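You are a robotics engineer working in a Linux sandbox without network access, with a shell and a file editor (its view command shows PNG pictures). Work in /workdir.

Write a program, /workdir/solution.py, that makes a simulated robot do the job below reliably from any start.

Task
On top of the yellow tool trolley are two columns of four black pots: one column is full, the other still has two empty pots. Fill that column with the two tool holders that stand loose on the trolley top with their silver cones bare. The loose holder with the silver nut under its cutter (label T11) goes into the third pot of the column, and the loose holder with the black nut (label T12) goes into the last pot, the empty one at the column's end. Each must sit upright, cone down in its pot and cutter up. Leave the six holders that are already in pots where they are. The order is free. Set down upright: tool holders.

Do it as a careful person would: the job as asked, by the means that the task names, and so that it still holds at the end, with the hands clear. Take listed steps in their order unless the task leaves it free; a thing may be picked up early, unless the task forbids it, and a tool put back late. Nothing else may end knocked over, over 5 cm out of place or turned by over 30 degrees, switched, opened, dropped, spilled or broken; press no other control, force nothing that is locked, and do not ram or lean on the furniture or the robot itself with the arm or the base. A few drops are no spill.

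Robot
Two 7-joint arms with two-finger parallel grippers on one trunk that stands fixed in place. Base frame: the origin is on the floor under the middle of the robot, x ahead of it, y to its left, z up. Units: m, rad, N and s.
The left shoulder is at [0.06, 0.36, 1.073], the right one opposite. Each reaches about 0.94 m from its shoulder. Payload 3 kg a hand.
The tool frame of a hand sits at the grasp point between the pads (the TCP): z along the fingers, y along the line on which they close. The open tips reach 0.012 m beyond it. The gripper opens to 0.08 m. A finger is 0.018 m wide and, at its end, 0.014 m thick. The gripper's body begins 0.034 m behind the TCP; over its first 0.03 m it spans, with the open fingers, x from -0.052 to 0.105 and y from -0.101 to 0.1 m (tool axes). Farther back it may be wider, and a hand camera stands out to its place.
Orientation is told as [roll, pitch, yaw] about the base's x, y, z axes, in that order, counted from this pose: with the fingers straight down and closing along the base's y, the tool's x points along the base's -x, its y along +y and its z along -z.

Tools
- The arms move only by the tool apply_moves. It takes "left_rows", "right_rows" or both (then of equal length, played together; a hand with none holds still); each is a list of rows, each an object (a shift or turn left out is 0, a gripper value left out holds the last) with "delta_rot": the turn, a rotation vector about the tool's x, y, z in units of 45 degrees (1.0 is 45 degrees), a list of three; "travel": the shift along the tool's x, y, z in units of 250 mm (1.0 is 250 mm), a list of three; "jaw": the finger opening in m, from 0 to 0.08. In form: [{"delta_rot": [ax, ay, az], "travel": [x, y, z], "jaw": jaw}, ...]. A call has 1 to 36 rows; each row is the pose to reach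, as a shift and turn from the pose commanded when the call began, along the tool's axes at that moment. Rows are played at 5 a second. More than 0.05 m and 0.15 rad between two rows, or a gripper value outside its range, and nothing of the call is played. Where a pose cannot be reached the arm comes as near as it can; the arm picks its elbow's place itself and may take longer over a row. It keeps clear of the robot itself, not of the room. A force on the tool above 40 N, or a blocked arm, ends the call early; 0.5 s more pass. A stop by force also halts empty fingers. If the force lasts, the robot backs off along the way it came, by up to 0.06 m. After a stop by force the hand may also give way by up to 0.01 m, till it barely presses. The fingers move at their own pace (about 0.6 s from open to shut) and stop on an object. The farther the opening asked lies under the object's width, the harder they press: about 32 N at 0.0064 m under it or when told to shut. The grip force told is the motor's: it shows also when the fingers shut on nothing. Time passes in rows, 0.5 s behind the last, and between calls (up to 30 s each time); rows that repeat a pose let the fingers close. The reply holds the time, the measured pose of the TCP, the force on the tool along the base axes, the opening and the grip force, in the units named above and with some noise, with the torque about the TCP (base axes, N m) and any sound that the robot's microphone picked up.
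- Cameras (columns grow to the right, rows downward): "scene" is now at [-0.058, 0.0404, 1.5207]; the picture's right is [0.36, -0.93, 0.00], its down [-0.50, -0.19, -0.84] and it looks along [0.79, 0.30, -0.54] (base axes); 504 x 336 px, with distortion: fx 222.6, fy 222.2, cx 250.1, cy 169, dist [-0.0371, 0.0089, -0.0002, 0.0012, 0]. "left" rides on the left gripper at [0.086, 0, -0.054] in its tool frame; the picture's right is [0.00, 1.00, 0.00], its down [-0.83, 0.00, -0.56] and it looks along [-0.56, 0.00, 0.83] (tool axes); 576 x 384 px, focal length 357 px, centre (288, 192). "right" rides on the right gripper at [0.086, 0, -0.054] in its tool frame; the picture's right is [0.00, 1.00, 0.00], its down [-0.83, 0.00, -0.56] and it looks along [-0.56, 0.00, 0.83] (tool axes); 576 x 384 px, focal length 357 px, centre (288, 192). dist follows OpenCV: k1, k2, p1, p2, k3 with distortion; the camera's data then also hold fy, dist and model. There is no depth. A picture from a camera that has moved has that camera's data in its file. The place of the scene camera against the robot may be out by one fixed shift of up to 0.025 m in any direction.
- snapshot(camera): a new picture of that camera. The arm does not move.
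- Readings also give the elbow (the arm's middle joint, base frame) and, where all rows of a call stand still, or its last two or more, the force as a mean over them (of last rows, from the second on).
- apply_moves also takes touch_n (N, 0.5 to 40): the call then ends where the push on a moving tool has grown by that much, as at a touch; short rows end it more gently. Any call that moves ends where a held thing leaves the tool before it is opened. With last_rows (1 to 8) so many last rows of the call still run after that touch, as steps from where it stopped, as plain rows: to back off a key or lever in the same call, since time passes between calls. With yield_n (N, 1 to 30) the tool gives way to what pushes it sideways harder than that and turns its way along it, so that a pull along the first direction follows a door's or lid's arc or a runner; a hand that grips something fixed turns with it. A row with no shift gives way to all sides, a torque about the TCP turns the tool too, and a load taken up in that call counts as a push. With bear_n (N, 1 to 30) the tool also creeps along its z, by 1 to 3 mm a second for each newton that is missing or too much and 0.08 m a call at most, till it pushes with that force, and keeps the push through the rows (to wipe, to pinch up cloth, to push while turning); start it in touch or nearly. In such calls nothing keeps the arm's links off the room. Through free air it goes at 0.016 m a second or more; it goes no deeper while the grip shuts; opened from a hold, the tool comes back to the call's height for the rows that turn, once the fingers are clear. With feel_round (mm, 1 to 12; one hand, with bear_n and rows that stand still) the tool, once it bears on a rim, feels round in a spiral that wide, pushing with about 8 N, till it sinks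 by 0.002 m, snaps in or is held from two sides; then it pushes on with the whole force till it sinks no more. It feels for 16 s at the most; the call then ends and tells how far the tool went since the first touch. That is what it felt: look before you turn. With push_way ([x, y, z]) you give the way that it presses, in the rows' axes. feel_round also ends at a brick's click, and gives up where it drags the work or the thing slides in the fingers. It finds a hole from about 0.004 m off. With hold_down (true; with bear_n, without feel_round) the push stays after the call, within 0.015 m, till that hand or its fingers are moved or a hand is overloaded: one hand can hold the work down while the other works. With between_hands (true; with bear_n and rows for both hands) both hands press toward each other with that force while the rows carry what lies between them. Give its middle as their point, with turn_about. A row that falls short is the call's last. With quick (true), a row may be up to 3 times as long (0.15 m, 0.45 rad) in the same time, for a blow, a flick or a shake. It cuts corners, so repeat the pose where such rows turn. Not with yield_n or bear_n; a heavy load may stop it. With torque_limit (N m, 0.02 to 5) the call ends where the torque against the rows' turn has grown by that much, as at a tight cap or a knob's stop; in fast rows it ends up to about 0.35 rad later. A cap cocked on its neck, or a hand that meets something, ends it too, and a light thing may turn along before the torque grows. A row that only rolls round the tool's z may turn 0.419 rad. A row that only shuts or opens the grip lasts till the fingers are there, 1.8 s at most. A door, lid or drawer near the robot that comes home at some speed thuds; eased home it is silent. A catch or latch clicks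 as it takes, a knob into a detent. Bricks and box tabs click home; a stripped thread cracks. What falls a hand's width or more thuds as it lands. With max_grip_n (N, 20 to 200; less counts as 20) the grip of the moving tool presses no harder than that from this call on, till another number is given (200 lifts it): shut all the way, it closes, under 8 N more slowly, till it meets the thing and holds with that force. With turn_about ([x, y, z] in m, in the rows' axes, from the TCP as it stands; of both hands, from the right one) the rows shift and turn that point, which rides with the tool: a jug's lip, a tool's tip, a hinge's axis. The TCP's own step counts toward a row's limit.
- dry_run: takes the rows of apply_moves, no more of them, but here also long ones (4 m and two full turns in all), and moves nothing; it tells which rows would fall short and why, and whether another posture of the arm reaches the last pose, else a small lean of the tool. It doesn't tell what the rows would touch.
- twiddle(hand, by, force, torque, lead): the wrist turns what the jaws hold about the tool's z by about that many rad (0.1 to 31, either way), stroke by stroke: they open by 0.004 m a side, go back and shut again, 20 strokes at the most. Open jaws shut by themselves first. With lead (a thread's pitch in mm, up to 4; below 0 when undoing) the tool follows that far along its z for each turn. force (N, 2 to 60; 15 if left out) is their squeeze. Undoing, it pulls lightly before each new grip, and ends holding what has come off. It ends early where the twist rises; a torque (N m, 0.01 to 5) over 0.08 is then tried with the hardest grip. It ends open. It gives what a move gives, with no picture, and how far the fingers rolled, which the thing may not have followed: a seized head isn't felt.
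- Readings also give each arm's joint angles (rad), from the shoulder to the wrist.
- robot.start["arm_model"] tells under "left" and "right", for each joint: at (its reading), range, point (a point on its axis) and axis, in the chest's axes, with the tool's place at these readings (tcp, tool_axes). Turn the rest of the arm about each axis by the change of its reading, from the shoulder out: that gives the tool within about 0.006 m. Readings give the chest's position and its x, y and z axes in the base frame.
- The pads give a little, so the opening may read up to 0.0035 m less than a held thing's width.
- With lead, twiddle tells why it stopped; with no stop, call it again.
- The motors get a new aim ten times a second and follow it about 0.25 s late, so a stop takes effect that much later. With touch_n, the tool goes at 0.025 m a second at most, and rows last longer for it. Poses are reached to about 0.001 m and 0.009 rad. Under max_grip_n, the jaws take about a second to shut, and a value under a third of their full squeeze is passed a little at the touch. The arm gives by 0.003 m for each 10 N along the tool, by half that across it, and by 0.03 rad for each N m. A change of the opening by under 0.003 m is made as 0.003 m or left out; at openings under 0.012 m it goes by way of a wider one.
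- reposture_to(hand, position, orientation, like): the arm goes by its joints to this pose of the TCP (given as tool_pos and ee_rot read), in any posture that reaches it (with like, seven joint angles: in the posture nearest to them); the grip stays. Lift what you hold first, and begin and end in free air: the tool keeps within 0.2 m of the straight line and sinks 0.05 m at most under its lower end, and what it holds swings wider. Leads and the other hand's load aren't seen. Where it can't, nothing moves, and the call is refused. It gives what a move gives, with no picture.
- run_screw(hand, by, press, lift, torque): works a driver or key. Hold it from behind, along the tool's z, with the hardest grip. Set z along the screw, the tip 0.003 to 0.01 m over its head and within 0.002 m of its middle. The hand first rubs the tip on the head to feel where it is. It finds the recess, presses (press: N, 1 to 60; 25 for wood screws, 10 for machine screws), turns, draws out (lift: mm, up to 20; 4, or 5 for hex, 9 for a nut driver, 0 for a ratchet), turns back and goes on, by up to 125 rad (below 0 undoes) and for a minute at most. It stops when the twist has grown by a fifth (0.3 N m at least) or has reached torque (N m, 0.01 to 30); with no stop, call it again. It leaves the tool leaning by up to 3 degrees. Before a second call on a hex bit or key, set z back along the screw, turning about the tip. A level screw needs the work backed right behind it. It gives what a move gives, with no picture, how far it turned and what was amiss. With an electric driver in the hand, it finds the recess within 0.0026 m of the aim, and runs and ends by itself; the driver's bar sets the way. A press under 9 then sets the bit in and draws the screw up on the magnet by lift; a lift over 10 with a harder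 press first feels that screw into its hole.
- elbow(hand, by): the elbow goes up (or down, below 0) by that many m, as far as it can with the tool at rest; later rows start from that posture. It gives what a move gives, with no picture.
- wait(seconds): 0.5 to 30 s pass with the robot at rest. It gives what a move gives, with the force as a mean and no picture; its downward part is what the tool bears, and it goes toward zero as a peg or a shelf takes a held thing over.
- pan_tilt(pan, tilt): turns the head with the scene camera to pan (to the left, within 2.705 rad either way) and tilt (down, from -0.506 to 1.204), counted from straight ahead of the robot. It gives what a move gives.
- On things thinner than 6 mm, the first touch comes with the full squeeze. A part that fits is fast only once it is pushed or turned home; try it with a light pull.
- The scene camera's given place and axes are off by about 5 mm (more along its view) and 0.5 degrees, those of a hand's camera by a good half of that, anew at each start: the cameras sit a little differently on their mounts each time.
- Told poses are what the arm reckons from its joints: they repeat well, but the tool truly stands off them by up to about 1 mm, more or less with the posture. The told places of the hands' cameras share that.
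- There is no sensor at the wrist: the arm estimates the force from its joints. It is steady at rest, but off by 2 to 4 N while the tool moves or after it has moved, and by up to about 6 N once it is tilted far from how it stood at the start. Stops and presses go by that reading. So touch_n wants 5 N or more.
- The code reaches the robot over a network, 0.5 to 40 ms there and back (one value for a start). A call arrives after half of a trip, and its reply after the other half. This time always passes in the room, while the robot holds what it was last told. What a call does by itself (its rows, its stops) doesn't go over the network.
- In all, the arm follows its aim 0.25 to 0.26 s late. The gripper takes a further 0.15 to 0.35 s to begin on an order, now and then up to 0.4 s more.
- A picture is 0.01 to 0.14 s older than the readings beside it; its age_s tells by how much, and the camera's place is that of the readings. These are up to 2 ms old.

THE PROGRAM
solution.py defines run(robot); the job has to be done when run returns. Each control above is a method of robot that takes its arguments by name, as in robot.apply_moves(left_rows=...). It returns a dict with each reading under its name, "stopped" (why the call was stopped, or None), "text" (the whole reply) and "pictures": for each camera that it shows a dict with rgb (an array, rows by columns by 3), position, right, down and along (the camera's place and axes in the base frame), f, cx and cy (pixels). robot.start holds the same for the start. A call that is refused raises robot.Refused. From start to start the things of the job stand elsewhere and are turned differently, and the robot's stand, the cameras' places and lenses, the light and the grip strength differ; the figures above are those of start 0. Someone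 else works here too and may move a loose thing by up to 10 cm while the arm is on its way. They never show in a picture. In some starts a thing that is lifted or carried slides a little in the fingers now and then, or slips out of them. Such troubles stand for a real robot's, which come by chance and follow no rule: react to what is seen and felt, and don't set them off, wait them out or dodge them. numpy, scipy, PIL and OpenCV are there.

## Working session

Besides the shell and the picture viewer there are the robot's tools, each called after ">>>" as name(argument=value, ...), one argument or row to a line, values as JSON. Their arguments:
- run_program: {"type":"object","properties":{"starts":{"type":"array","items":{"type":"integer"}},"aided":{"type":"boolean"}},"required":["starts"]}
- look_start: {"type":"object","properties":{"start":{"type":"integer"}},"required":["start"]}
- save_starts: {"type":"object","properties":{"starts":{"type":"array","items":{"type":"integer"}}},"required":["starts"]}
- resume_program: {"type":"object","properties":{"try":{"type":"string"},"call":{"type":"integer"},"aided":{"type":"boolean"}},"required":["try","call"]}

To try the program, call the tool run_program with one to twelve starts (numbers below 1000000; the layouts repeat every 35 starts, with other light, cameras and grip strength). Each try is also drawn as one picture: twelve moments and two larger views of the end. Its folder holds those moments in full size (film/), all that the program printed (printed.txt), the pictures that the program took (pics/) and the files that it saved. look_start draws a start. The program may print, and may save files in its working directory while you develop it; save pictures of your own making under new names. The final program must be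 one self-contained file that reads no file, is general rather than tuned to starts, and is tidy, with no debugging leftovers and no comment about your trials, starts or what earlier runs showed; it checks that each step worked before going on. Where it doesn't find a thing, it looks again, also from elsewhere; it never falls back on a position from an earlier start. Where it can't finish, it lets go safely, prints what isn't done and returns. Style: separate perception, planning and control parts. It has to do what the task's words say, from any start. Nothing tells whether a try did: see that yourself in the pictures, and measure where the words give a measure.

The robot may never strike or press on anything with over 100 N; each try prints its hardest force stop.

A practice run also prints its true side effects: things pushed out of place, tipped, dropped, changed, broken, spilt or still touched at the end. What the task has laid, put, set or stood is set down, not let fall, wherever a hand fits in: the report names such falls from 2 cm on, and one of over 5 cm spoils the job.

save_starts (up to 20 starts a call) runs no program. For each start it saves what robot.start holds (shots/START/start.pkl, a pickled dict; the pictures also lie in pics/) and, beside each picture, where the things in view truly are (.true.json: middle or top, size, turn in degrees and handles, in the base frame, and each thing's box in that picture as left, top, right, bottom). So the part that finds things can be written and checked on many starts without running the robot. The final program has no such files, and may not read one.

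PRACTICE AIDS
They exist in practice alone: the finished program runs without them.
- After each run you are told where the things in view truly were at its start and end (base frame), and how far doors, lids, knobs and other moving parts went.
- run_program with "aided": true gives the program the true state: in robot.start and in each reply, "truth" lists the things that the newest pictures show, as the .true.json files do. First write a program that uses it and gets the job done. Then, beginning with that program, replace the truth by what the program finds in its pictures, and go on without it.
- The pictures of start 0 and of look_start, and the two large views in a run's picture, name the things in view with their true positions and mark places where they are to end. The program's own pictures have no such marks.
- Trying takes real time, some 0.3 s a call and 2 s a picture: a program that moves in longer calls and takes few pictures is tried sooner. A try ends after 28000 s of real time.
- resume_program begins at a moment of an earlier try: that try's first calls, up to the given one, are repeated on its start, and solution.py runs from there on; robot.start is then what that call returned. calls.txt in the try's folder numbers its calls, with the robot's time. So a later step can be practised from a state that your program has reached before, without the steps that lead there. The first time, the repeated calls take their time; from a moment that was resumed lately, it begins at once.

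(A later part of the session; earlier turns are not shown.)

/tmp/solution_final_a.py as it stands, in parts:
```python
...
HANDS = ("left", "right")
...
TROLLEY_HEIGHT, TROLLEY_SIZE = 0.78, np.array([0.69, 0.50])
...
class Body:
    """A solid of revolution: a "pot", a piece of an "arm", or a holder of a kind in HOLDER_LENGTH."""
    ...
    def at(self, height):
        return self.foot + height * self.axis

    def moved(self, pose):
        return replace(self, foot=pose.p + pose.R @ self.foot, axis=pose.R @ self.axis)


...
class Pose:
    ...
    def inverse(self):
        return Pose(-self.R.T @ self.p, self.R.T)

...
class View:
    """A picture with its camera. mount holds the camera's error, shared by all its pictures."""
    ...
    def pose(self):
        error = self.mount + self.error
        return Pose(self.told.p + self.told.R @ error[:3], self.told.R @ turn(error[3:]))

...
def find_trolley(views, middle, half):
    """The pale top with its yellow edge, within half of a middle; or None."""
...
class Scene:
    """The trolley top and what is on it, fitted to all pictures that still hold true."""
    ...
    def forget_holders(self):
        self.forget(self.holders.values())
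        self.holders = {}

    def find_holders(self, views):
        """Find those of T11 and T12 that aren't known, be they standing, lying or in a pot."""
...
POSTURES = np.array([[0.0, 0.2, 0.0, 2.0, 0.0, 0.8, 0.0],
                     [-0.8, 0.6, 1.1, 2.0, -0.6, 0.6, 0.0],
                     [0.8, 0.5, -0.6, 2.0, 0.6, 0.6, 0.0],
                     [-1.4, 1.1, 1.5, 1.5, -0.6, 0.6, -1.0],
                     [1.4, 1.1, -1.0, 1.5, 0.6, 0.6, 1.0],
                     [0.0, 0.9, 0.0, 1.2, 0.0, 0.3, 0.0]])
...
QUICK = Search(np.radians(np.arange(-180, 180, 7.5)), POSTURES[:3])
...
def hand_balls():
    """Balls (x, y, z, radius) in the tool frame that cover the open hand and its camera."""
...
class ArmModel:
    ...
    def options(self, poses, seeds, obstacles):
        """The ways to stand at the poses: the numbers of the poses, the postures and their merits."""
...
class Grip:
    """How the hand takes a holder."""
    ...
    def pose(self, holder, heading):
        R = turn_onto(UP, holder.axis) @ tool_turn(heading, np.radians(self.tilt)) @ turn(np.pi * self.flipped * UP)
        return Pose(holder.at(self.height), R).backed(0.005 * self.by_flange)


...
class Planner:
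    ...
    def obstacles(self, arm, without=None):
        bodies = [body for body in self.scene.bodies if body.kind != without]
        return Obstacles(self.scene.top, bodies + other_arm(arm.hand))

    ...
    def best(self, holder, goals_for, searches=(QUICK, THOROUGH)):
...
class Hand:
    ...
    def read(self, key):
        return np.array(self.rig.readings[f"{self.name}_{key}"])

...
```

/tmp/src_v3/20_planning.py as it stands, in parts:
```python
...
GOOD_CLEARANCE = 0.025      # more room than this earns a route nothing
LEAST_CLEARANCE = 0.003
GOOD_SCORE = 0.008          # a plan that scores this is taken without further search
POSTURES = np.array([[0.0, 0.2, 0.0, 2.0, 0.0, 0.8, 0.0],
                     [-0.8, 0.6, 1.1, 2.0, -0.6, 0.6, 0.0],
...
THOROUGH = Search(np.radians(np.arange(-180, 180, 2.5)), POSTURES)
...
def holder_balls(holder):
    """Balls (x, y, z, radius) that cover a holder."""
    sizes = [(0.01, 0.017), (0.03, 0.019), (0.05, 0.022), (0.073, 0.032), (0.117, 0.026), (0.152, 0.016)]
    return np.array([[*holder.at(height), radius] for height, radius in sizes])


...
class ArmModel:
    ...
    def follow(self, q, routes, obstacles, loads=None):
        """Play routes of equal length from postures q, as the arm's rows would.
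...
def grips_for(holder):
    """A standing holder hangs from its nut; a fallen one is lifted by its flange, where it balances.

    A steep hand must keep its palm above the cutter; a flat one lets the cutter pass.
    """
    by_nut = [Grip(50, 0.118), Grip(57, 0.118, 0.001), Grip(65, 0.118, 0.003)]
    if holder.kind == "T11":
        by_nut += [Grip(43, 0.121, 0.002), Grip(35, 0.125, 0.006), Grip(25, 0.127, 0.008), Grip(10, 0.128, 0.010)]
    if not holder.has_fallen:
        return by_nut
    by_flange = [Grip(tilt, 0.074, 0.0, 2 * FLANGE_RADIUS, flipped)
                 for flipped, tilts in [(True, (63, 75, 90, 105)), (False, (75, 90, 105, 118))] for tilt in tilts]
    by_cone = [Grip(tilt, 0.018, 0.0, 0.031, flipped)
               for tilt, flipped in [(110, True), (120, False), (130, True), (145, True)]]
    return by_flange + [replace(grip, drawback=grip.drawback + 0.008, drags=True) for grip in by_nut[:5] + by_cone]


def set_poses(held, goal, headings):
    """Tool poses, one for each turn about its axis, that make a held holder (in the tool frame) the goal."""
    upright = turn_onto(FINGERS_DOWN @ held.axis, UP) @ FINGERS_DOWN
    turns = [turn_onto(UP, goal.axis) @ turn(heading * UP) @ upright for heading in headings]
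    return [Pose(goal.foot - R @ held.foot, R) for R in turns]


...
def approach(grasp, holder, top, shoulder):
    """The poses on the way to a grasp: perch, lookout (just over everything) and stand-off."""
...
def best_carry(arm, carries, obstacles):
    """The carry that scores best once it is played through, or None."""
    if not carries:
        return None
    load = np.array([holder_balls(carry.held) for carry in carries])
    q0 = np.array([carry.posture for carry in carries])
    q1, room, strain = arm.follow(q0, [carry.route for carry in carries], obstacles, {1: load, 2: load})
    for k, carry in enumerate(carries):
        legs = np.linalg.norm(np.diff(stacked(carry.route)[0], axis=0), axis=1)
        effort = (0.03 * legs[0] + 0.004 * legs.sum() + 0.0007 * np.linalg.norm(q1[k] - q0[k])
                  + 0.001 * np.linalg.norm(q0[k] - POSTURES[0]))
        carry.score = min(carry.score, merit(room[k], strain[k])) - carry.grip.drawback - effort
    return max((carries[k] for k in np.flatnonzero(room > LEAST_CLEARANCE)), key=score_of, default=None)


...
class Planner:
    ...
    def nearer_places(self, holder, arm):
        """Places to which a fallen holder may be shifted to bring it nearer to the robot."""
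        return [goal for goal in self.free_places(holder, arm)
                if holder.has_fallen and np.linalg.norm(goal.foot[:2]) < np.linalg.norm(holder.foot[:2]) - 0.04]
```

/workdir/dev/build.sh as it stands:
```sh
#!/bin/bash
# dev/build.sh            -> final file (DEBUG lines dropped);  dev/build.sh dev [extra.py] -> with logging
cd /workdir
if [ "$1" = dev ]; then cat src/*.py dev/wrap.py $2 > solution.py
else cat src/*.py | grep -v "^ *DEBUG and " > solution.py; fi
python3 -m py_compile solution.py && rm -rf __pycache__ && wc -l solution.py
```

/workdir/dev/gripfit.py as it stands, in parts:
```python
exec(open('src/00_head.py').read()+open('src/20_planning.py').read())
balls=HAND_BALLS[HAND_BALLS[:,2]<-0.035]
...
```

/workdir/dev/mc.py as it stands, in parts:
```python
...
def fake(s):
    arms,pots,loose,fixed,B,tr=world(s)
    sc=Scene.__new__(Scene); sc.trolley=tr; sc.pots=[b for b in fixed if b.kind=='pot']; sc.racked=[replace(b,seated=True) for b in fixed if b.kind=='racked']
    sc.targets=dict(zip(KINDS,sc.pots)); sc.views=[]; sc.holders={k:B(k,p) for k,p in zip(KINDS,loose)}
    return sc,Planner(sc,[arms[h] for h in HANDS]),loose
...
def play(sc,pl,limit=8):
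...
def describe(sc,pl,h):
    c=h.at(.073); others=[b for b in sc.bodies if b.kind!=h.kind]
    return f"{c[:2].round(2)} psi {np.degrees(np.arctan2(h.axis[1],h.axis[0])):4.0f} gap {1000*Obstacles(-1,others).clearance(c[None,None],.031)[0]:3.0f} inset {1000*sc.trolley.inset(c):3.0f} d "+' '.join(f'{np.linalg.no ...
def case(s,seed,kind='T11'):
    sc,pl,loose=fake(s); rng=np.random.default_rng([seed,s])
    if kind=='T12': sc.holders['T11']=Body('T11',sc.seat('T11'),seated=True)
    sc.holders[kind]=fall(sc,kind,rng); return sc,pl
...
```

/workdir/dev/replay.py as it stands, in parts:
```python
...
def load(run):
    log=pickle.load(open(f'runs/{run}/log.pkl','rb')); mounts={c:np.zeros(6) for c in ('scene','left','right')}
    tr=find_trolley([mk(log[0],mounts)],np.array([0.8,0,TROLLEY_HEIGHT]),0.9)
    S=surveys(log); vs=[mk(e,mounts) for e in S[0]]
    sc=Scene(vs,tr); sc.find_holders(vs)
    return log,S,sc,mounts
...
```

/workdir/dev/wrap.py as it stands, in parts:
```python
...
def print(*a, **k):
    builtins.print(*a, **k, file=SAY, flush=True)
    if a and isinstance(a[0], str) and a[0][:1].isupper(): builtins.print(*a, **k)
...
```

View /workdir/runs/014_start30/film.png

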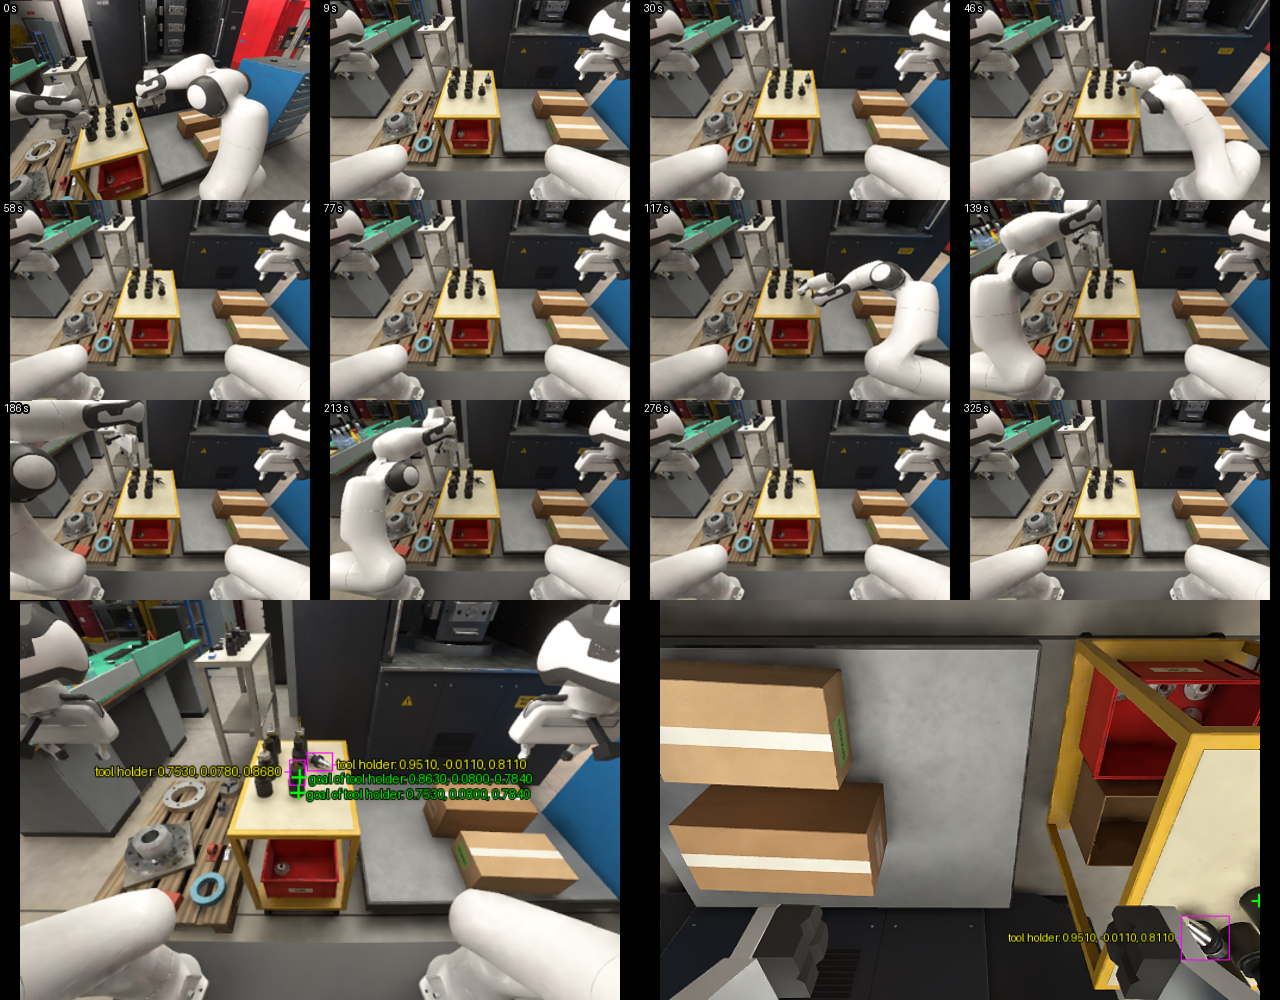

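```bash
cd /workdir && ls runs/014_start30 runs/014_start30/pics | head -80; cat runs/014_start30/calls.txt | cut -c1-200 | sed -n 20,40p; cat runs/014_start30/printed.txt
```

```text
runs/014_start30:
calls.txt
film
film.png
pics
printed.txt
solution.py

runs/014_start30/pics:
000_left.json
000_left.png
000_right.json
000_right.png
000_scene.json
000_scene.png
007_scene.json
007_scene.png
009_left.json
009_left.png
012_left.json
012_left.png
016_right.json
016_right.png
018_right.json
018_right.png
025_right.json
025_right.png
027_right.json
027_right.png
030_right.json
030_right.png
040_left.json
040_left.png
043_left.json
043_left.png
047_right.json
047_right.png
049_right.json
049_right.png
056_right.json
056_right.png
058_right.json
058_right.png
061_right.json
061_right.png
074_left.json
074_left.png
076_left.json
076_left.png
080_right.json
080_right.png
082_right.json
082_right.png
086_left.json
086_left.png
088_left.json
088_left.png
092_right.json
092_right.png
094_right.json
094_right.png
098_left.json
098_left.png
100_left.json
100_left.png
103_right.json
103_right.png
106_right.json
106_right.png
111_left.json
111_left.png
113_left.json
113_left.png
116_right.json
116_right.png
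118_right.json
118_right.png
124_left.json
124_left.png
126_left.json
20 42.2 s snapshot
21 44.1 s apply_moves
22 44.1 s snapshot
23 46.0 s apply_moves
24 46.0 s snapshot
25 48.0 s apply_moves
26 49.5 s apply_moves
27 51.4 s apply_moves
28 52.9 s apply_moves
29 54.7 s apply_moves
30 57.8 s reposture_to
31 61.1 s apply_moves
32 61.1 s snapshot
33 63.0 s apply_moves
34 63.0 s snapshot
35 66.2 s reposture_to
36 70.6 s apply_moves
37 70.7 s snapshot
38 73.6 s apply_moves
39 73.6 s snapshot
40 76.9 s reposture_to
Looking again, since the holder slipped.
Stopping, since there is no safe way to take hold of what is left.
Not done: T11 is not in its pot.
```

```bash
cd /workdir && python3 - <<'EOF'
from PIL import Image, ImageDraw
import glob, json, numpy as np, re
tiles=[]
for s in [25,26,27,28,29,31,32,33,34]:
    f=sorted(glob.glob(f'runs/014_start{s}/pics/*_right.png'))[-1]
    im=Image.open(f).convert('RGB').rotate(180).resize((480,320))
    ImageDraw.Draw(im).text((5,5),f'start {s} {f.split("/")[-1]}',fill=(255,0,0))
    tiles.append(im)
W=Image.new('RGB',(1440,960))
for k,t in enumerate(tiles): W.paste(t,(480*(k%3),320*(k//3)))
W.save('pics/ends_014.png')
EOF
cat dev/mc.py
```

```text
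# offline: ideal execution of the planner from random fallen holders.  dev/mc.py SEED starts...
import sys; sys.path.insert(0,'dev')
from cover import *
def fake(s):
    arms,pots,loose,fixed,B,tr=world(s)
    sc=Scene.__new__(Scene); sc.trolley=tr; sc.pots=[b for b in fixed if b.kind=='pot']; sc.racked=[replace(b,seated=True) for b in fixed if b.kind=='racked']
    sc.targets=dict(zip(KINDS,sc.pots)); sc.views=[]; sc.holders={k:B(k,p) for k,p in zip(KINDS,loose)}
    return sc,Planner(sc,[arms[h] for h in HANDS]),loose
def fall(sc,kind,rng):
    others=[b for b in sc.bodies if b.kind!=kind]; p=sc.holders[kind].foot
    while True:
        psi=rng.uniform(-np.pi,np.pi); a,l=level_axes(psi)
        h=replace(lying_holder(psi,LYING_LEANS[int(kind=='T12' and rng.random()<.5)],p+a*rng.uniform(0.02,0.09)+l*rng.normal(0,0.05)),kind=kind)
        b=holder_balls(h)
        if sc.trolley.inset(h.at(.073))>0.0 and Obstacles(-1,others).clearance(b[None,:,:3],b[:,3])[0]>-0.003: return h
def play(sc,pl,limit=8):
    steps=[]
    for _ in range(limit):
        todo=[k for k in KINDS if not sc.is_done(k)]
        if not todo: return True,steps
        c=pl.next_carry(todo)
        if not c: return False,steps
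        g=c.grip; steps.append(f"{c.goal.kind[1:]}{c.arm.hand[0]}:{'seat' if c.goal.seated else 'drag' if g.drags else 'shift' if c.goal.has_fallen else 'stand'}{g.tilt}{'f'*g.flipped}({c.score*1e3:.0f},{c.route[1].p[2]-c.route[0].p[2]:.2f})")
        sc.holders[c.goal.kind]=replace(c.goal)
    return False,steps
def describe(sc,pl,h):
    c=h.at(.073); others=[b for b in sc.bodies if b.kind!=h.kind]
    return f"{c[:2].round(2)} psi {np.degrees(np.arctan2(h.axis[1],h.axis[0])):4.0f} gap {1000*Obstacles(-1,others).clearance(c[None,None],.031)[0]:3.0f} inset {1000*sc.trolley.inset(c):3.0f} d "+' '.join(f'{np.linalg.norm((c-a.shoulder)[:2]):.2f}' for a in pl.arms)
def case(s,seed,kind='T11'):
    sc,pl,loose=fake(s); rng=np.random.default_rng([seed,s])
    if kind=='T12': sc.holders['T11']=Body('T11',sc.seat('T11'),seated=True)
    sc.holders[kind]=fall(sc,kind,rng); return sc,pl
if __name__=='__main__':
    seed=int(sys.argv[1]); kind=sys.argv[2]
    for s in map(int,sys.argv[3:]):
        sc,pl=case(s,seed,kind); t0=time.process_time(); d=describe(sc,pl,sc.holders[kind]); ok,steps=play(sc,pl)
        print(f'{s:2d}',d,'OK  ' if ok else 'FAIL',' '.join(steps),f'{time.process_time()-t0:.0f}s',flush=True)
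```

View /workdir/pics/ends_014.png

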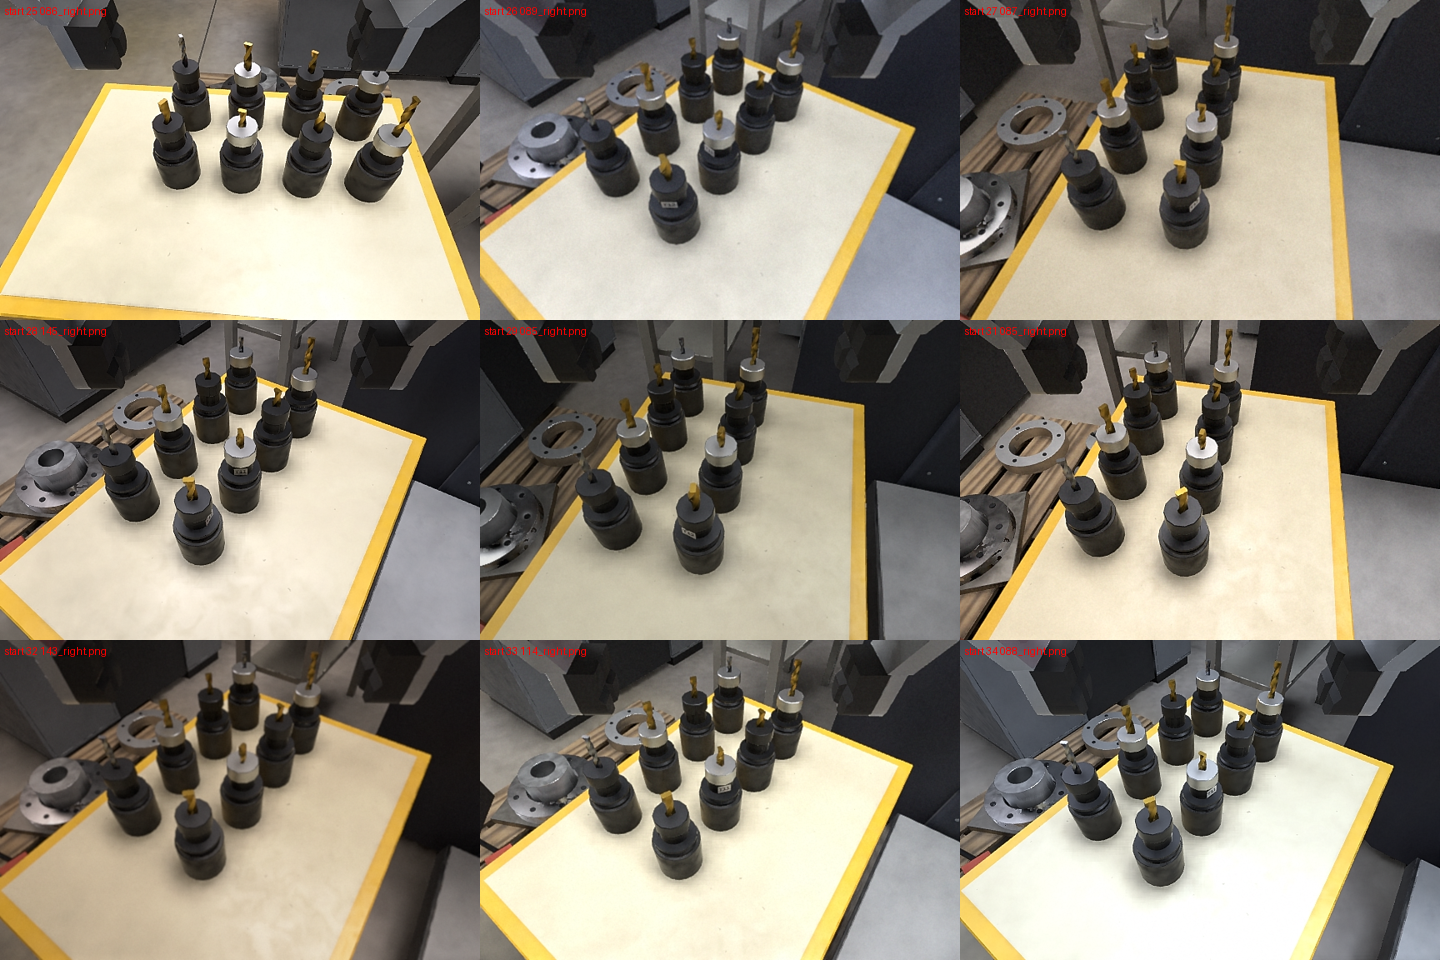

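```bash
cd /workdir && md5sum solution.py /tmp/solution_final_a.py
cat dev/cover.py; cat runs/014_start30/pics/047_right.json; ls shots | tr '\n' ' '
```

```text
e9f1c0d46c62933a59c5ae2ee443b2c0  solution.py
e9f1c0d46c62933a59c5ae2ee443b2c0  /tmp/solution_final_a.py
import sys,pickle,time,glob; sys.path.insert(0,'dev')
from study import layout,Z
DEBUG=False
exec(''.join(open(f).read() for f in sorted(glob.glob('src/[012]*.py'))))
def world(s):
    st=pickle.load(open(f'shots/{s}/start.pkl','rb')); arms={h:ArmModel(st,h) for h in HANDS}
    pots,loose,full,u,v=layout(s)
    B=lambda k,p,dz=0:Body(k,np.array([*p,Z+dz]))
    fixed=[B('pot',p) for p in pots+full]+[B('racked',p,.005) for p in full]
    return arms,pots,loose,fixed,B,Trolley(np.array([*pots[0],Z]),np.arctan2(u[1],u[0]))
def fallen(s,k,rng,tr,others,loose):
    while True:
        psi=rng.uniform(-np.pi,np.pi); a,l=level_axes(psi)
        f=np.array([*loose[k],Z])+a*rng.uniform(0.02,0.09)+l*rng.normal(0,0.05)
        h=lying_holder(psi,np.radians([90,99.7][k])).moved(Pose(f,np.eye(3))); h=replace(h,foot=h.foot+f-h.at(.073)*[1,1,0]-[0,0,Z],kind=KINDS[k])
        b=holder_balls(h)
        if tr.inset(h.at(.073))>0.02 and Obstacles(-1,others).clearance(b[None,:,:3],b[:,3])[0]>-0.003: return h
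if __name__=='__main__':
  for s in map(int,sys.argv[1:]):
    arms,pots,loose,fixed,B,tr=world(s); rng=np.random.default_rng(s)
    for k,kind in enumerate(KINDS):
        others=fixed+([B('T12',loose[1])] if k==0 else [B('T11',pots[0],.005)])
        h=fallen(s,k,rng,tr,others,loose); t0=time.process_time()
        line=f'{s:2d} {kind} flange {h.at(.073)[:2].round(2)} psi {np.degrees(np.arctan2(h.axis[1],h.axis[0])):4.0f} gap {1000*Obstacles(-1,others).clearance(h.at(.073)[None,None],.031)[0]:3.0f}'
        for name in HANDS:
            arm=arms[name]; ob=Obstacles(Z,others+parked_arm([x for x in HANDS if x!=name][0]))
            spots=free_spots(tr,others,arm.shoulder)
            t=plan_transfer(arm,h,[Body(kind,p) for p in spots],ob,ROLLED)
            line+=f' | {name[0]} d{np.linalg.norm((h.at(.073)-arm.shoulder)[:2]):.2f} '+('-' if t is None else f'STAND {t.score*1e3:.0f} t{np.degrees(t.grip.tilt):.0f}{"f"*t.grip.flipped}')
            if t is None:
                t=plan_transfer(arm,h,[laid_at(h,p,tr.heading+np.pi/2*i) for p in spots[:2] for i in range(4)],ob,ROLLED)
                line+=' -' if t is None else f' LAY {t.score*1e3:.0f} t{np.degrees(t.grip.tilt):.0f}{"f"*t.grip.flipped}'
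        print(line,f'({time.process_time()-t0:.0f}s)',flush=True)
{"position": [0.5562, 0.1099, 1.2253], "right": [0.1024, 0.9947, 0.0031], "down": [0.7811, -0.0824, 0.619], "along": [0.616, -0.061, -0.7854], "f": 356.8, "cx": 288.0, "cy": 192.0, "age_s": 0.015}0 1 10 11 12 13 14 15 16 17 18 19 2 20 21 22 23 24 3 4 5 6 7 8 9 
```

View /workdir/runs/014_start30/pics/049_right.png

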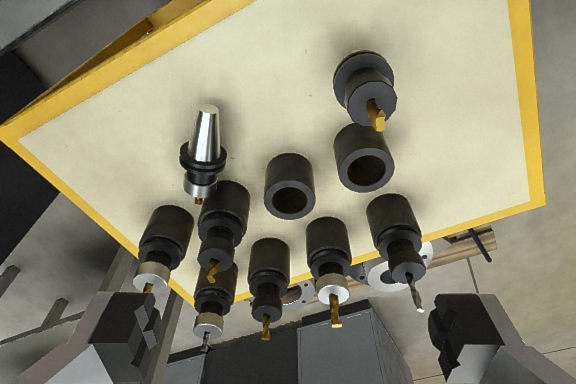

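```bash
cd /workdir && cat > dev/s30.py <<'EOF'
import sys,json,pickle,glob,time
from PIL import Image
DEBUG=False
exec(''.join(open(f).read() for f in sorted(glob.glob('src/[012]*.py'))))
np.set_printoptions(linewidth=200,suppress=True,precision=3)
mounts={h:np.zeros(6) for h in HANDS}
def view(run,n):
    f=glob.glob(f'{run}/pics/{n:03d}_*.png')[0]; p=json.load(open(f[:-3]+'json')); p['rgb']=np.array(Image.open(f).convert('RGB'))
    cam=f.split('_')[-1][:-4]
    return View(p,mounts.get(cam,np.zeros(6)),None if cam=='scene' else 0.08)
def build():
    run='runs/014_start30'
    tr=find_trolley([view(run,7)],np.array([0.8,0,TROLLEY_HEIGHT]),0.9)
    v=[view(run,n) for n in (9,12,16,18)]
    sc=Scene(v,tr); sc.find_holders(v); print(sc.holders)
    sc.forget_holders(); sc.find_holders([view(run,n) for n in (40,43,47,49)]); print(sc.holders)
    sc.views=[]; return sc
if __name__=='__main__':
    sc=build(); pickle.dump(dict(tr=(sc.trolley.middle,sc.trolley.heading),pots=[b.foot for b in sc.pots],racked=[b.foot for b in sc.racked],targets={k:sc.pots.index(b) for k,b in sc.targets.items()},holders={k:(b.foot,b.axis) for k,b in sc.holders.items()}),open('dev/s30.pkl','wb'))
EOF
export OMP_NUM_THREADS=1; time python3 dev/s30.py
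```

```text
{'T12': Body(kind='T12', foot=array([ 0.718, -0.034,  0.78 ]), axis=array([0., 0., 1.]), seated=False), 'T11': Body(kind='T11', foot=array([ 0.881, -0.092,  0.78 ]), axis=array([0., 0., 1.]), seated=False)}
{'T12': Body(kind='T12', foot=array([ 0.718, -0.033,  0.78 ]), axis=array([0., 0., 1.]), seated=False), 'T11': Body(kind='T11', foot=array([ 0.899, -0.071,  0.813]), axis=array([ 0.657,  0.754, -0.013]), seated=False)}
real	0m12.804s
user	0m11.862s
sys	0m0.344s
```

>>> save_starts(
  starts=[25,26,27,28,29,30,31,32,33,34],
)

```text
shots/25: start.pkl, pics/000_scene.true.json, pics/000_right.true.json, pics/000_left.true.json
shots/26: start.pkl, pics/000_scene.true.json, pics/000_right.true.json, pics/000_left.true.json
shots/27: start.pkl, pics/000_scene.true.json, pics/000_right.true.json, pics/000_left.true.json
shots/28: start.pkl, pics/000_scene.true.json, pics/000_right.true.json, pics/000_left.true.json
shots/29: start.pkl, pics/000_scene.true.json, pics/000_right.true.json, pics/000_left.true.json
shots/30: start.pkl, pics/000_scene.true.json, pics/000_right.true.json, pics/000_left.true.json
shots/31: start.pkl, pics/000_scene.true.json, pics/000_right.true.json, pics/000_left.true.json
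shots/32: start.pkl, pics/000_scene.true.json, pics/000_right.true.json, pics/000_left.true.json
shots/33: start.pkl, pics/000_scene.true.json, pics/000_right.true.json, pics/000_left.true.json
shots/34: start.pkl, pics/000_scene.true.json, pics/000_right.true.json, pics/000_left.true.json
```

```bash
cd /workdir && export OMP_NUM_THREADS=1 && mkdir -p /tmp/mc && cat dev/study.py | head -40 && (for seed in 1 2; do (timeout 560 python3 dev/mc.py $seed T11 $(seq 0 34) > /tmp/mc/base_$seed.txt 2>&1 &) ; done; sleep 565; cat /tmp/mc/base_*.txt)
```

```text
import sys; sys.path.insert(0,'dev')
from base import *; from kin import *
import json,time
def layout(s):
    th={}
    for c in ['scene','left','right']:
        for t in json.load(open(f'shots/{s}/pics/000_{c}.true.json'))['things']:
            th[(t['name'],tuple(t.get('centre',t.get('top'))))]=t
    pots=[np.array(t['top'][:2]) for t in th.values() if 'top' in t]
    yaw=np.radians([t['yaw'] for t in th.values() if 'top' in t][0]); u=np.array([np.cos(yaw),np.sin(yaw)]); v=np.array([u[1],-u[0]])
    pots.sort(key=lambda p:p@u)
    loose=sorted([t for t in th.values() if 'centre' in t and t['foot_top_z'][0]<0.782],key=lambda t:t['size'][2])
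    full=[pots[0]-0.11*u,pots[0]-0.22*u]+[pots[1]-0.11*k*u+0.14*v for k in range(4)]
    return pots,[np.array(t['centre'][:2]) for t in loose],full,u,v
Z=0.779
B=[]
for y in np.linspace(-.091,.091,11):
    for x in(-.011,.011):
        for z in(-.044,-.066,-.088): B.append((x,y,z,.011))
for sg in(-1,1):
    B+=[(0,sg*.047,.002,.011),(0,sg*.052,-.012,.012),(0,sg*.056,-.028,.013)]
B+=[(-.041,0,-.055,.017),(-.041,0,-.073,.017),(.093,0,-.067,.021),(.07,0,-.078,.008),(.05,0,-.086,.008)]
B=np.array(B)
def clear(P,r,cyl):
    d=np.linalg.norm(P[...,None,:2]-cyl[:,:2],axis=-1)-cyl[:,2]; h=P[...,None,2]-cyl[:,3]
    D=np.where((d>0)&(h>0),np.hypot(d,h),np.maximum(d,h)).min(-1)
    return (np.minimum(D,P[...,2]-Z)-r).min(-1)
def cyls(holders,empty):
    c=[(p[0],p[1],r,Z+h) for p in holders for r,h in((.034,.087),(.024,.135),(.008,.19))]+[(p[0],p[1],.034,Z+.07) for p in empty]
    return np.array(c)
yaws=np.radians(np.arange(-180,180,10))
def best(arm,hand,xy,z,cyl,tilt,flip):
    R=np.array([tool_R(y,np.radians(tilt),flip) for y in yaws]); P=np.tile([*xy,z],(len(R),1))
    c=np.minimum(*[clear((P-b*R[:,:,2])[:,None]+B[:,:3]@R.transpose(0,2,1),B[:,3],cyl) for b in (0,0.04)])
    ok=c>0.003
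    out=np.full(len(R),-1.0)
    if not ok.any(): return out
    seeds=np.array([[0,0.2,0,2,0,.8,0],[-.8,.6,1.1,2,-.6,.6,0],[.8,.5,-.6,2,.6,.6,0]])
    if flip: seeds=np.vstack([seeds+[0,0,0,0,0,0,-2.8],seeds+[0,0,0,0,0,0,1.8]])
    idx=np.where(ok)[0]; I=np.repeat(idx,len(seeds)); q=np.tile(seeds,(len(idx),1))
 0 [0.99 0.26] psi    4 gap  89 inset 102 d 0.94 1.12 FAIL 12r:seat50(19,0.10) 41s
 1 [ 0.81 -0.42] psi  -61 gap 1779 inset  98 d 1.08 0.75 OK   11r:stand90f(4,0.18) 11r:seat50(17,0.10) 12l:seat50(18,0.10) 10s
 2 [0.88 0.27] psi  -19 gap 1779 inset  89 d 0.82 1.03 OK   11l:shift105f(8,0.04) 11l:stand90f(-0,0.18) 11r:seat50(15,0.12) 12r:seat50(19,0.10) 28s
 3 [0.89 0.26] psi    1 gap 1779 inset  67 d 0.84 1.04 OK   11l:shift105(17,0.04) 11l:stand90f(3,0.18) 11l:seat50(14,0.10) 12r:seat50(18,0.10) 32s
 4 [0.99 0.09] psi  -38 gap 1779 inset  11 d 0.97 1.04 FAIL 12r:seat50(19,0.10) 49s
 5 [0.94 0.21] psi  -41 gap  88 inset  95 d 0.89 1.05 FAIL 12r:seat50(18,0.10) 41s
 6 [0.81 0.25] psi  -89 gap  88 inset 104 d 0.76 0.97 OK   11l:stand63f(2,0.08) 11l:seat43(15,0.12) 12r:seat50(19,0.10) 11s
 7 [ 0.8  -0.44] psi  -51 gap 1779 inset  78 d 1.09 0.74 OK   11r:shift90(18,0.04) 11r:stand75f(9,0.08) 11r:seat50(17,0.10) 12l:seat50(18,0.10) 36s
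 8 [ 0.98 -0.12] psi   14 gap  88 inset  96 d 1.04 0.95 OK   11r:drag130f(1,0.02) 11r:drag120(3,0.02) 11r:shift105(13,0.04) 11r:stand90f(2,0.20) 11r:seat43(13,0.12) 12r:seat50(19,0.10) 86s
 9 [0.96 0.18] psi  -25 gap  68 inset 115 d 0.92 1.05 FAIL 12r:seat50(19,0.10) 37s
10 [0.86 0.25] psi  107 gap 1779 inset  90 d 0.81 1.01 OK   11l:stand90f(4,0.18) 11l:seat43(11,0.21) 12r:seat50(18,0.10) 10s
11 [0.85 0.38] psi   52 gap   5 inset 191 d 0.79 1.08 FAIL 12r:seat50(19,0.10) 42s
12 [0.91 0.19] psi   62 gap  72 inset 115 d 0.86 1.01 OK   12r:seat50(18,0.10) 11l:drag110f(-10,0.02) 11l:stand90f(7,0.08) 11l:seat25(7,0.21) 68s
13 [0.73 0.1 ] psi  160 gap 1779 inset  62 d 0.72 0.82 OK   11l:stand75f(14,0.08) 11l:seat50(17,0.10) 12l:seat50(18,0.10) 6s
 0 [0.88 0.19] psi  -86 gap  59 inset 128 d 0.84 0.99 OK   11l:shift90f(-1,0.18) 11r:stand90f(11,0.08) 11l:seat50(17,0.10) 12r:seat50(19,0.10) 30s
 1 [ 0.72 -0.41] psi  168 gap  74 inset 111 d 1.02 0.66 OK   11r:stand90f(10,0.08) 11r:seat50(18,0.10) 12l:seat50(18,0.10) 5s
 2 [0.8  0.19] psi  -82 gap 1779 inset  89 d 0.76 0.92 OK   11l:shift105(5,0.18) 11r:stand90f(9,0.08) 11r:seat50(17,0.10) 12r:seat50(19,0.10) 49s
 3 [0.85 0.23] psi  -53 gap 1779 inset  69 d 0.80 0.99 OK   11l:stand90f(-5,0.18) 11l:seat50(14,0.10) 12r:seat50(18,0.10) 9s
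 4 [1.03 0.14] psi    6 gap 1779 inset  25 d 0.99 1.09 FAIL 12r:seat50(19,0.10) 46s
 5 [0.88 0.21] psi   29 gap  48 inset 141 d 0.84 1.00 OK   11l:shift118(1,0.04) 11l:stand90f(2,0.08) 11l:seat50(17,0.10) 12r:seat50(18,0.10) 27s
 6 [0.74 0.22] psi -146 gap  49 inset 136 d 0.69 0.89 OK   11l:stand90f(3,0.18) 11l:seat43(11,0.21) 12r:seat50(19,0.10) 7s
 7 [ 0.7  -0.45] psi -137 gap 1779 inset  72 d 1.03 0.65 OK   11r:stand75f(14,0.08) 11r:seat50(17,0.10) 12l:seat50(18,0.10) 5s
 8 [ 0.86 -0.19] psi -120 gap 1779 inset  35 d 0.97 0.82 OK   11r:stand75f(10,0.18) 11r:seat43(13,0.12) 12r:seat50(19,0.10) 6s
 9 [0.97 0.17] psi    4 gap  80 inset 103 d 0.93 1.05 FAIL 12r:seat50(19,0.10) 41s
10 [0.8  0.22] psi  119 gap  80 inset 111 d 0.75 0.94 OK   11l:stand90f(5,0.18) 11l:seat43(11,0.21) 12r:seat50(18,0.10) 8s
11 [0.78 0.26] psi  -93 gap  30 inset 154 d 0.72 0.95 OK   11l:stand75f(4,0.20) 11l:seat50(17,0.10) 12r:seat50(19,0.10) 10s
12 [0.95 0.15] psi  -10 gap 1779 inset  54 d 0.92 1.03 OK   11l:drag110f(-1,0.02) 11l:shift105f(9,0.04) 11l:stand90f(0,0.18) 11l:seat43(14,0.12) 12r:seat50(18,0.10) 53s
13 [0.84 0.1 ] psi  126 gap  56 inset 133 d 0.82 0.90 OK   11l:stand75f(7,0.08) 11l:seat50(17,0.10) 12l:seat50(18,0.10) 9s
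14 [0.83 0.05] psi -178 gap  84 inset  45 d 0.83 0.88 OK   11l:shift75(7,0.04) 11l:stand75f(11,0.18) 11l:seat43(14,0.12) 12r:seat50(19,0.10) 31s
15 [0.77 0.12] psi -108 gap 1779 inset  57 d 0.75 0.86 OK   11r:stand75f(-3,0.08) 11l:seat43(15,0.12) 12r:seat50(18,0.10) 12s
16 [1.05 0.11] psi  -76 gap 1779 inset  44 d 1.02 1.09 FAIL 12r:seat50(19,0.10) 51s
17 [0.93 0.23] psi   58 gap  56 inset 128 d 0.88 1.05 FAIL 12r:seat50(18,0.10) 42s
18 [0.87 0.19] psi -172 gap  88 inset  67 d 0.83 0.98 OK   11l:stand63f(7,0.08) 11l:seat50(17,0.10) 12r:seat50(19,0.10) 9s
19 [0.87 0.36] psi   17 gap  22 inset 162 d 0.81 1.09 FAIL 12r:seat50(18,0.10) 43s
20 [0.73 0.13] psi   20 gap  56 inset 127 d 0.70 0.83 OK   11l:stand90f(9,0.08) 11l:seat50(17,0.10) 12l:seat50(18,0.10) 5s
```

```bash
cd /workdir && cat > dev/bound.py <<'EOF'
# which grips (dense family, narrow jaws) would be feasible for a fallen holder
import sys; sys.path.insert(0,'dev')
import mc, cover
from mc import *
def balls_for(opening):
    b=hand_balls().copy(); fing=(b[:,2]>-0.03)
    b[fing,1]-=np.sign(b[fing,1])*(0.08-opening)/2; return b
def s30():
    sc,pl,_=fake(30); d=pickle.load(open('dev/s30.pkl','rb')); sc.holders['T11']=Body('T11',*d['holders']['T11']); return sc,pl
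def probe(sc,pl):
    h=sc.holders['T11']; out=[]
    seeds=np.vstack([POSTURES[[0,1,2,5]]+r*np.eye(7)[6] for r in (0.8,-1.0,-2.8)])
    for name,height,width in [('tip',0.006,0.027),('cone',0.018,0.031),('mid',0.04,0.036),('nut',0.118,0.047),('cut',0.145,0.014)]:
        res=[]
        for opening in (0.08,width+0.016):
            cover.HAND_BALLS=balls_for(opening); best=(-1,None)
            for arm in pl.arms:
                if np.linalg.norm(h.at(height)-arm.shoulder)>0.95: continue
                keys=[(t,f,hd) for t in range(20,170,10) for f in (False,True) for hd in QUICK.headings]
                poses=[Grip(t,height,flipped=f).pose(h,hd) for t,f,hd in keys]
                idx,q,m=arm.options(poses,seeds,pl.obstacles(arm,'T11'))
                if len(idx) and m.max()>best[0]: k=keys[idx[m.argmax()]]; best=(m.max(),f'{arm.hand[0]}{k[0]}{"f"*k[1]}:{m.max()*1e3:.0f}/{len(set(idx))}')
            res.append(best[1] or '-')
        out.append(f'{name} '+' '.join(res))
    return ' | '.join(out)
if __name__=='__main__':
    for a in sys.argv[1:]:
        sc,pl=s30() if a=='x' else case(int(a.split(':')[1]),int(a.split(':')[0]))
        print(a,describe(sc,pl,sc.holders['T11']),probe(sc,pl),flush=True)
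EOF
export OMP_NUM_THREADS=1; (timeout 550 python3 dev/bound.py x 1:0 1:4 1:5 1:9 1:11 > /tmp/mc/b1.txt 2>&1 &); timeout 550 python3 dev/bound.py 2:4 2:9 2:16 2:17 2:19 > /tmp/mc/b2.txt 2>&1; sleep 20; cat /tmp/mc/b1.txt /tmp/mc/b2.txt
```

```text
x [ 0.95 -0.02] psi   49 gap  32 inset 154 d 0.96 0.95 tip r140f:13/8 r140f:14/11 | cone r150f:2/1 r150f:2/1 | mid - - | nut - - | cut - -
1:0 [0.99 0.26] psi    4 gap  89 inset 102 d 0.94 1.12 tip - - | cone - - | mid - - | nut - - | cut - -
1:4 [0.99 0.09] psi  -38 gap 1779 inset  11 d 0.97 1.04 tip - - | cone - - | mid - - | nut - - | cut - -
1:5 [0.94 0.21] psi  -41 gap  88 inset  95 d 0.89 1.05 tip - l90f:4/2 | cone - l100f:4/2 | mid l110f:2/1 l110f:4/2 | nut - - | cut - -
1:9 [0.96 0.18] psi  -25 gap  68 inset 115 d 0.92 1.05 tip - - | cone - - | mid - - | nut - - | cut - -
1:11 [0.85 0.38] psi   52 gap   5 inset 191 d 0.79 1.08 tip - - | cone - - | mid - - | nut - - | cut - -
2:4 [1.03 0.14] psi    6 gap 1779 inset  25 d 0.99 1.09 tip - - | cone - - | mid - - | nut - - | cut - -
2:9 [0.97 0.17] psi    4 gap  80 inset 103 d 0.93 1.05 tip - - | cone - - | mid - - | nut - - | cut - -
2:16 [1.05 0.11] psi  -76 gap 1779 inset  44 d 1.02 1.09 tip - - | cone - - | mid - - | nut - - | cut - -
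2:17 [0.93 0.23] psi   58 gap  56 inset 128 d 0.88 1.05 tip - - | cone - - | mid - - | nut - - | cut - -
2:19 [0.87 0.36] psi   17 gap  22 inset 162 d 0.81 1.09 tip - - | cone - - | mid - - | nut l120:3/2 l120:3/2 | cut - -
```

```bash
cd /workdir && grep -n "apply_moves.* w 0.0[23]" runs/012*/say.txt | cut -c1-200 | head -5; python3 - <<'EOF'
def sub(path, old, new):
    s=open(path).read()
    assert s.count(old)==1, (path, old, s.count(old))
    open(path,'w').write(s.replace(old,new))
sub('src/20_planning.py','''               for tilt, flipped in [(110, True), (120, False), (130, True), (145, True)]]
''','''               for tilt, flipped in [(110, True), (120, False), (130, True), (145, True)]]
    by_cone += [Grip(tilt, 0.005, 0.002, 0.028, True) for tilt in (120, 135, 148)]
''')
EOF
cat > dev/x30.py <<'EOF'
import sys; sys.path.insert(0,'dev')
from bound import *
sc,pl=s30(); t0=time.process_time(); print(play(sc,pl),time.process_time()-t0)
EOF
export OMP_NUM_THREADS=1; python3 dev/x30.py
```

```text
52:#20 157.9 apply_moves left  [0.895, 0.1256, 0.8121] [0.307, 0.665, -2.142] F [1.2, 0.1, 0.8] M [0.19, 0.11, -0.13] w 0.0332 22.0 q [0.508, 1.347, -0.386, 0.782, -0.375, 0.654, -1.496]  
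53:#21 158.8 apply_moves left  [0.8946, 0.1258, 0.824] [0.304, 0.661, -2.141] F [-0.6, 2.1, -6.7] M [0.06, 0.08, -0.28] w 0.0332 22.1 q [0.513, 1.312, -0.38, 0.813, -0.375, 0.66, -1.503]  
55:#23 160.6 apply_moves left  [0.8535, 0.0817, 0.8302] [0.26, 0.672, -2.176] F [0.6, -0.8, -5.6] M [0.2, 0.27, -0.15] w 0.0332 21.7 q [0.641, 1.187, -0.405, 1.031, -0.422, 0.651, -1.421]  
57:#25 162.0 apply_moves left {'touch_n': 8.0} [0.8539, 0.0823, 0.8192] [0.26, 0.681, -2.173] F [1.7, -0.4, -2.7] M [0.05, -0.07, -0.2] w 0.0328 22.0 q [0.641, 1.215, -0.412, 1.011, -0.429, 0.651, -1.
59:#26 163.1 apply_moves left {'touch_n': 8.0} [0.8533, 0.0826, 0.817] [0.253, 0.674, -2.173] F [-0.3, 2.1, -0.9] M [0.35, -0.05, -0.03] w 0.0328 21.5 q [0.634, 1.218, -0.403, 1.0, -0.424, 0.66, -1.40
(False, ['12r:seat50(19,0.10)']) 59.002513746999995
```

```bash
cd /workdir && sed -i 's/Grip(tilt, 0.005, 0.002, 0.028, True)/Grip(tilt, 0.005, 0.002, 0.030, True)/' src/20_planning.py && cat > dev/x30b.py <<'EOF'
import sys; sys.path.insert(0,'dev')
from bound import *
np.set_printoptions(linewidth=200,suppress=True,precision=3)
sc,pl=s30(); h=sc.holders['T11']; arm=pl.arms[1]; ob=pl.obstacles(arm,'T11')
print(arm.shoulder,h, sc.top)
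seeds=np.vstack([POSTURES+r*np.eye(7)[6] for r in (0.8,-1.0,-2.8)])
goals=pl.nearer_places(h,arm); print([g.foot-h.foot for g in goals])
for grip in grips_for(h)[-4:]+[Grip(140,0.005,flipped=True)]:
    grasps=[grip.pose(h,hd) for hd in THOROUGH.headings]
    picks,q,m=arm.options(grasps,seeds,ob)
    print(grip,len(picks),sorted(set(picks)))
    if not len(picks): continue
    for leg in (2,3,4):
        ways=[approach(grasps[k],h,ob.top,arm.shoulder)[::-1][:leg] for k in picks]
        _,room,strain=arm.follow(q,ways,ob); print('  leg',leg,np.sort(room)[-5:])
    k=np.argmax(m); print(q[k],[p.p for p in approach(grasps[picks[k]],h,ob.top,arm.shoulder)])
    held=h.moved(grasps[0].inverse())
    for g in goals:
        pl_,_,pm=arm.options(set_poses(held,g,THOROUGH.headings),seeds,ob); print('   goal',g.foot,len(pl_))
EOF
export OMP_NUM_THREADS=1; python3 dev/x30b.py
```

```text
[ 0.06  -0.36   1.073] Body(kind='T11', foot=array([ 0.899, -0.071,  0.813]), axis=array([ 0.657,  0.754, -0.013]), seated=False) 0.779
[array([-0.344,  0.075,  0.   ]), array([-0.344,  0.21 ,  0.   ]), array([-0.089, -0.06 ,  0.   ]), array([-0.072, -0.083,  0.   ])]
Grip(tilt=145, height=0.018, drawback=0.008, width=0.031, flipped=True, drags=True) 0 []
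Grip(tilt=120, height=0.005, drawback=0.01, width=0.03, flipped=True, drags=True) 0 []
Grip(tilt=135, height=0.005, drawback=0.01, width=0.03, flipped=True, drags=True) 39 [np.int64(84), np.int64(85), np.int64(86), np.int64(87), np.int64(92)]
  leg 2 [0.029 0.032 0.032 0.033 0.033]
  leg 3 [0.029 0.032 0.032 0.033 0.033]
  leg 4 [0.029 0.032 0.032 0.033 0.033]
[-0.089  1.625  1.035  0.73  -1.047  0.394 -3.61 ] [array([ 0.749, -0.135,  1.119]), array([ 0.863, -0.097,  0.994]), array([ 0.863, -0.097,  0.862]), array([ 0.902, -0.067,  0.813])]
   goal [0.555 0.004 0.813] 164
   goal [0.555 0.139 0.813] 255
   goal [ 0.81  -0.131  0.813] 287
   goal [ 0.827 -0.153  0.813] 286
Grip(tilt=148, height=0.005, drawback=0.01, width=0.03, flipped=True, drags=True) 87 [np.int64(87), np.int64(88), np.int64(89), np.int64(90), np.int64(91), np.int64(92), np.int64(93), np.int64(94), np.int64(95), np.int64(96), np.int64(97), np.int64(98), np.int64(99)]
  leg 2 [0.024 0.024 0.024 0.024 0.024]
  leg 3 [0.024 0.024 0.024 0.024 0.024]
  leg 4 [0.024 0.024 0.024 0.024 0.024]
[0.197 1.391 0.348 0.766 0.977 0.263 1.468] [array([ 0.746, -0.144,  1.119]), array([ 0.86 , -0.108,  0.994]), array([ 0.86 , -0.108,  0.85 ]), array([ 0.902, -0.067,  0.813])]
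   goal [0.555 0.004 0.813] 50
   goal [0.555 0.139 0.813] 64
   goal [ 0.81  -0.131  0.813] 216
   goal [ 0.827 -0.153  0.813] 188
Grip(tilt=140, height=0.005, drawback=0.0, width=0.0468, flipped=True, drags=False) 49 [np.int64(84), np.int64(85), np.int64(90), np.int64(91), np.int64(92), np.int64(93), np.int64(94), np.int64(95)]
  leg 2 [0.031 0.031 0.031 0.031 0.031]
  leg 3 [0.031 0.031 0.031 0.031 0.031]
  leg 4 [0.031 0.031 0.031 0.031 0.031]
[0.292 1.416 0.041 0.648 0.944 0.527 1.893] [array([ 0.755, -0.144,  1.119]), array([ 0.869, -0.109,  0.994]), array([ 0.869, -0.109,  0.858]), array([ 0.902, -0.067,  0.813])]
   goal [0.555 0.004 0.813] 104
   goal [0.555 0.139 0.813] 201
   goal [ 0.81  -0.131  0.813] 281
   goal [ 0.827 -0.153  0.813] 278
```

```bash
cd /workdir && python3 - <<'EOF'
def sub(path, old, new):
    s=open(path).read()
    assert s.count(old)==1, (path, old, s.count(old))
    open(path,'w').write(s.replace(old,new))
sub('src/20_planning.py','''    load = np.array([holder_balls(carry.held) for carry in carries])
''','''    load = np.array([holder_balls(carry.held) - [0, 0, 0, DRAG_SLACK * carry.grip.drags] for carry in carries])
''')
sub('src/20_planning.py','''LEAST_CLEARANCE = 0.003
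''','''LEAST_CLEARANCE = 0.003
DRAG_SLACK = 0.01           # a fallen holder may lie against a pot, and brush it as it is drawn away
''')
EOF
export OMP_NUM_THREADS=1; python3 dev/x30.py
```

```text
(True, ['11r:drag148f(-8,0.02)', '11r:shift118(8,0.18)', '11l:stand90f(10,0.08)', '11l:seat43(14,0.12)', '12r:seat50(19,0.10)']) 47.236872478
```

```bash
cd /workdir && dev/build.sh dev
```

```text
1592 solution.py
```

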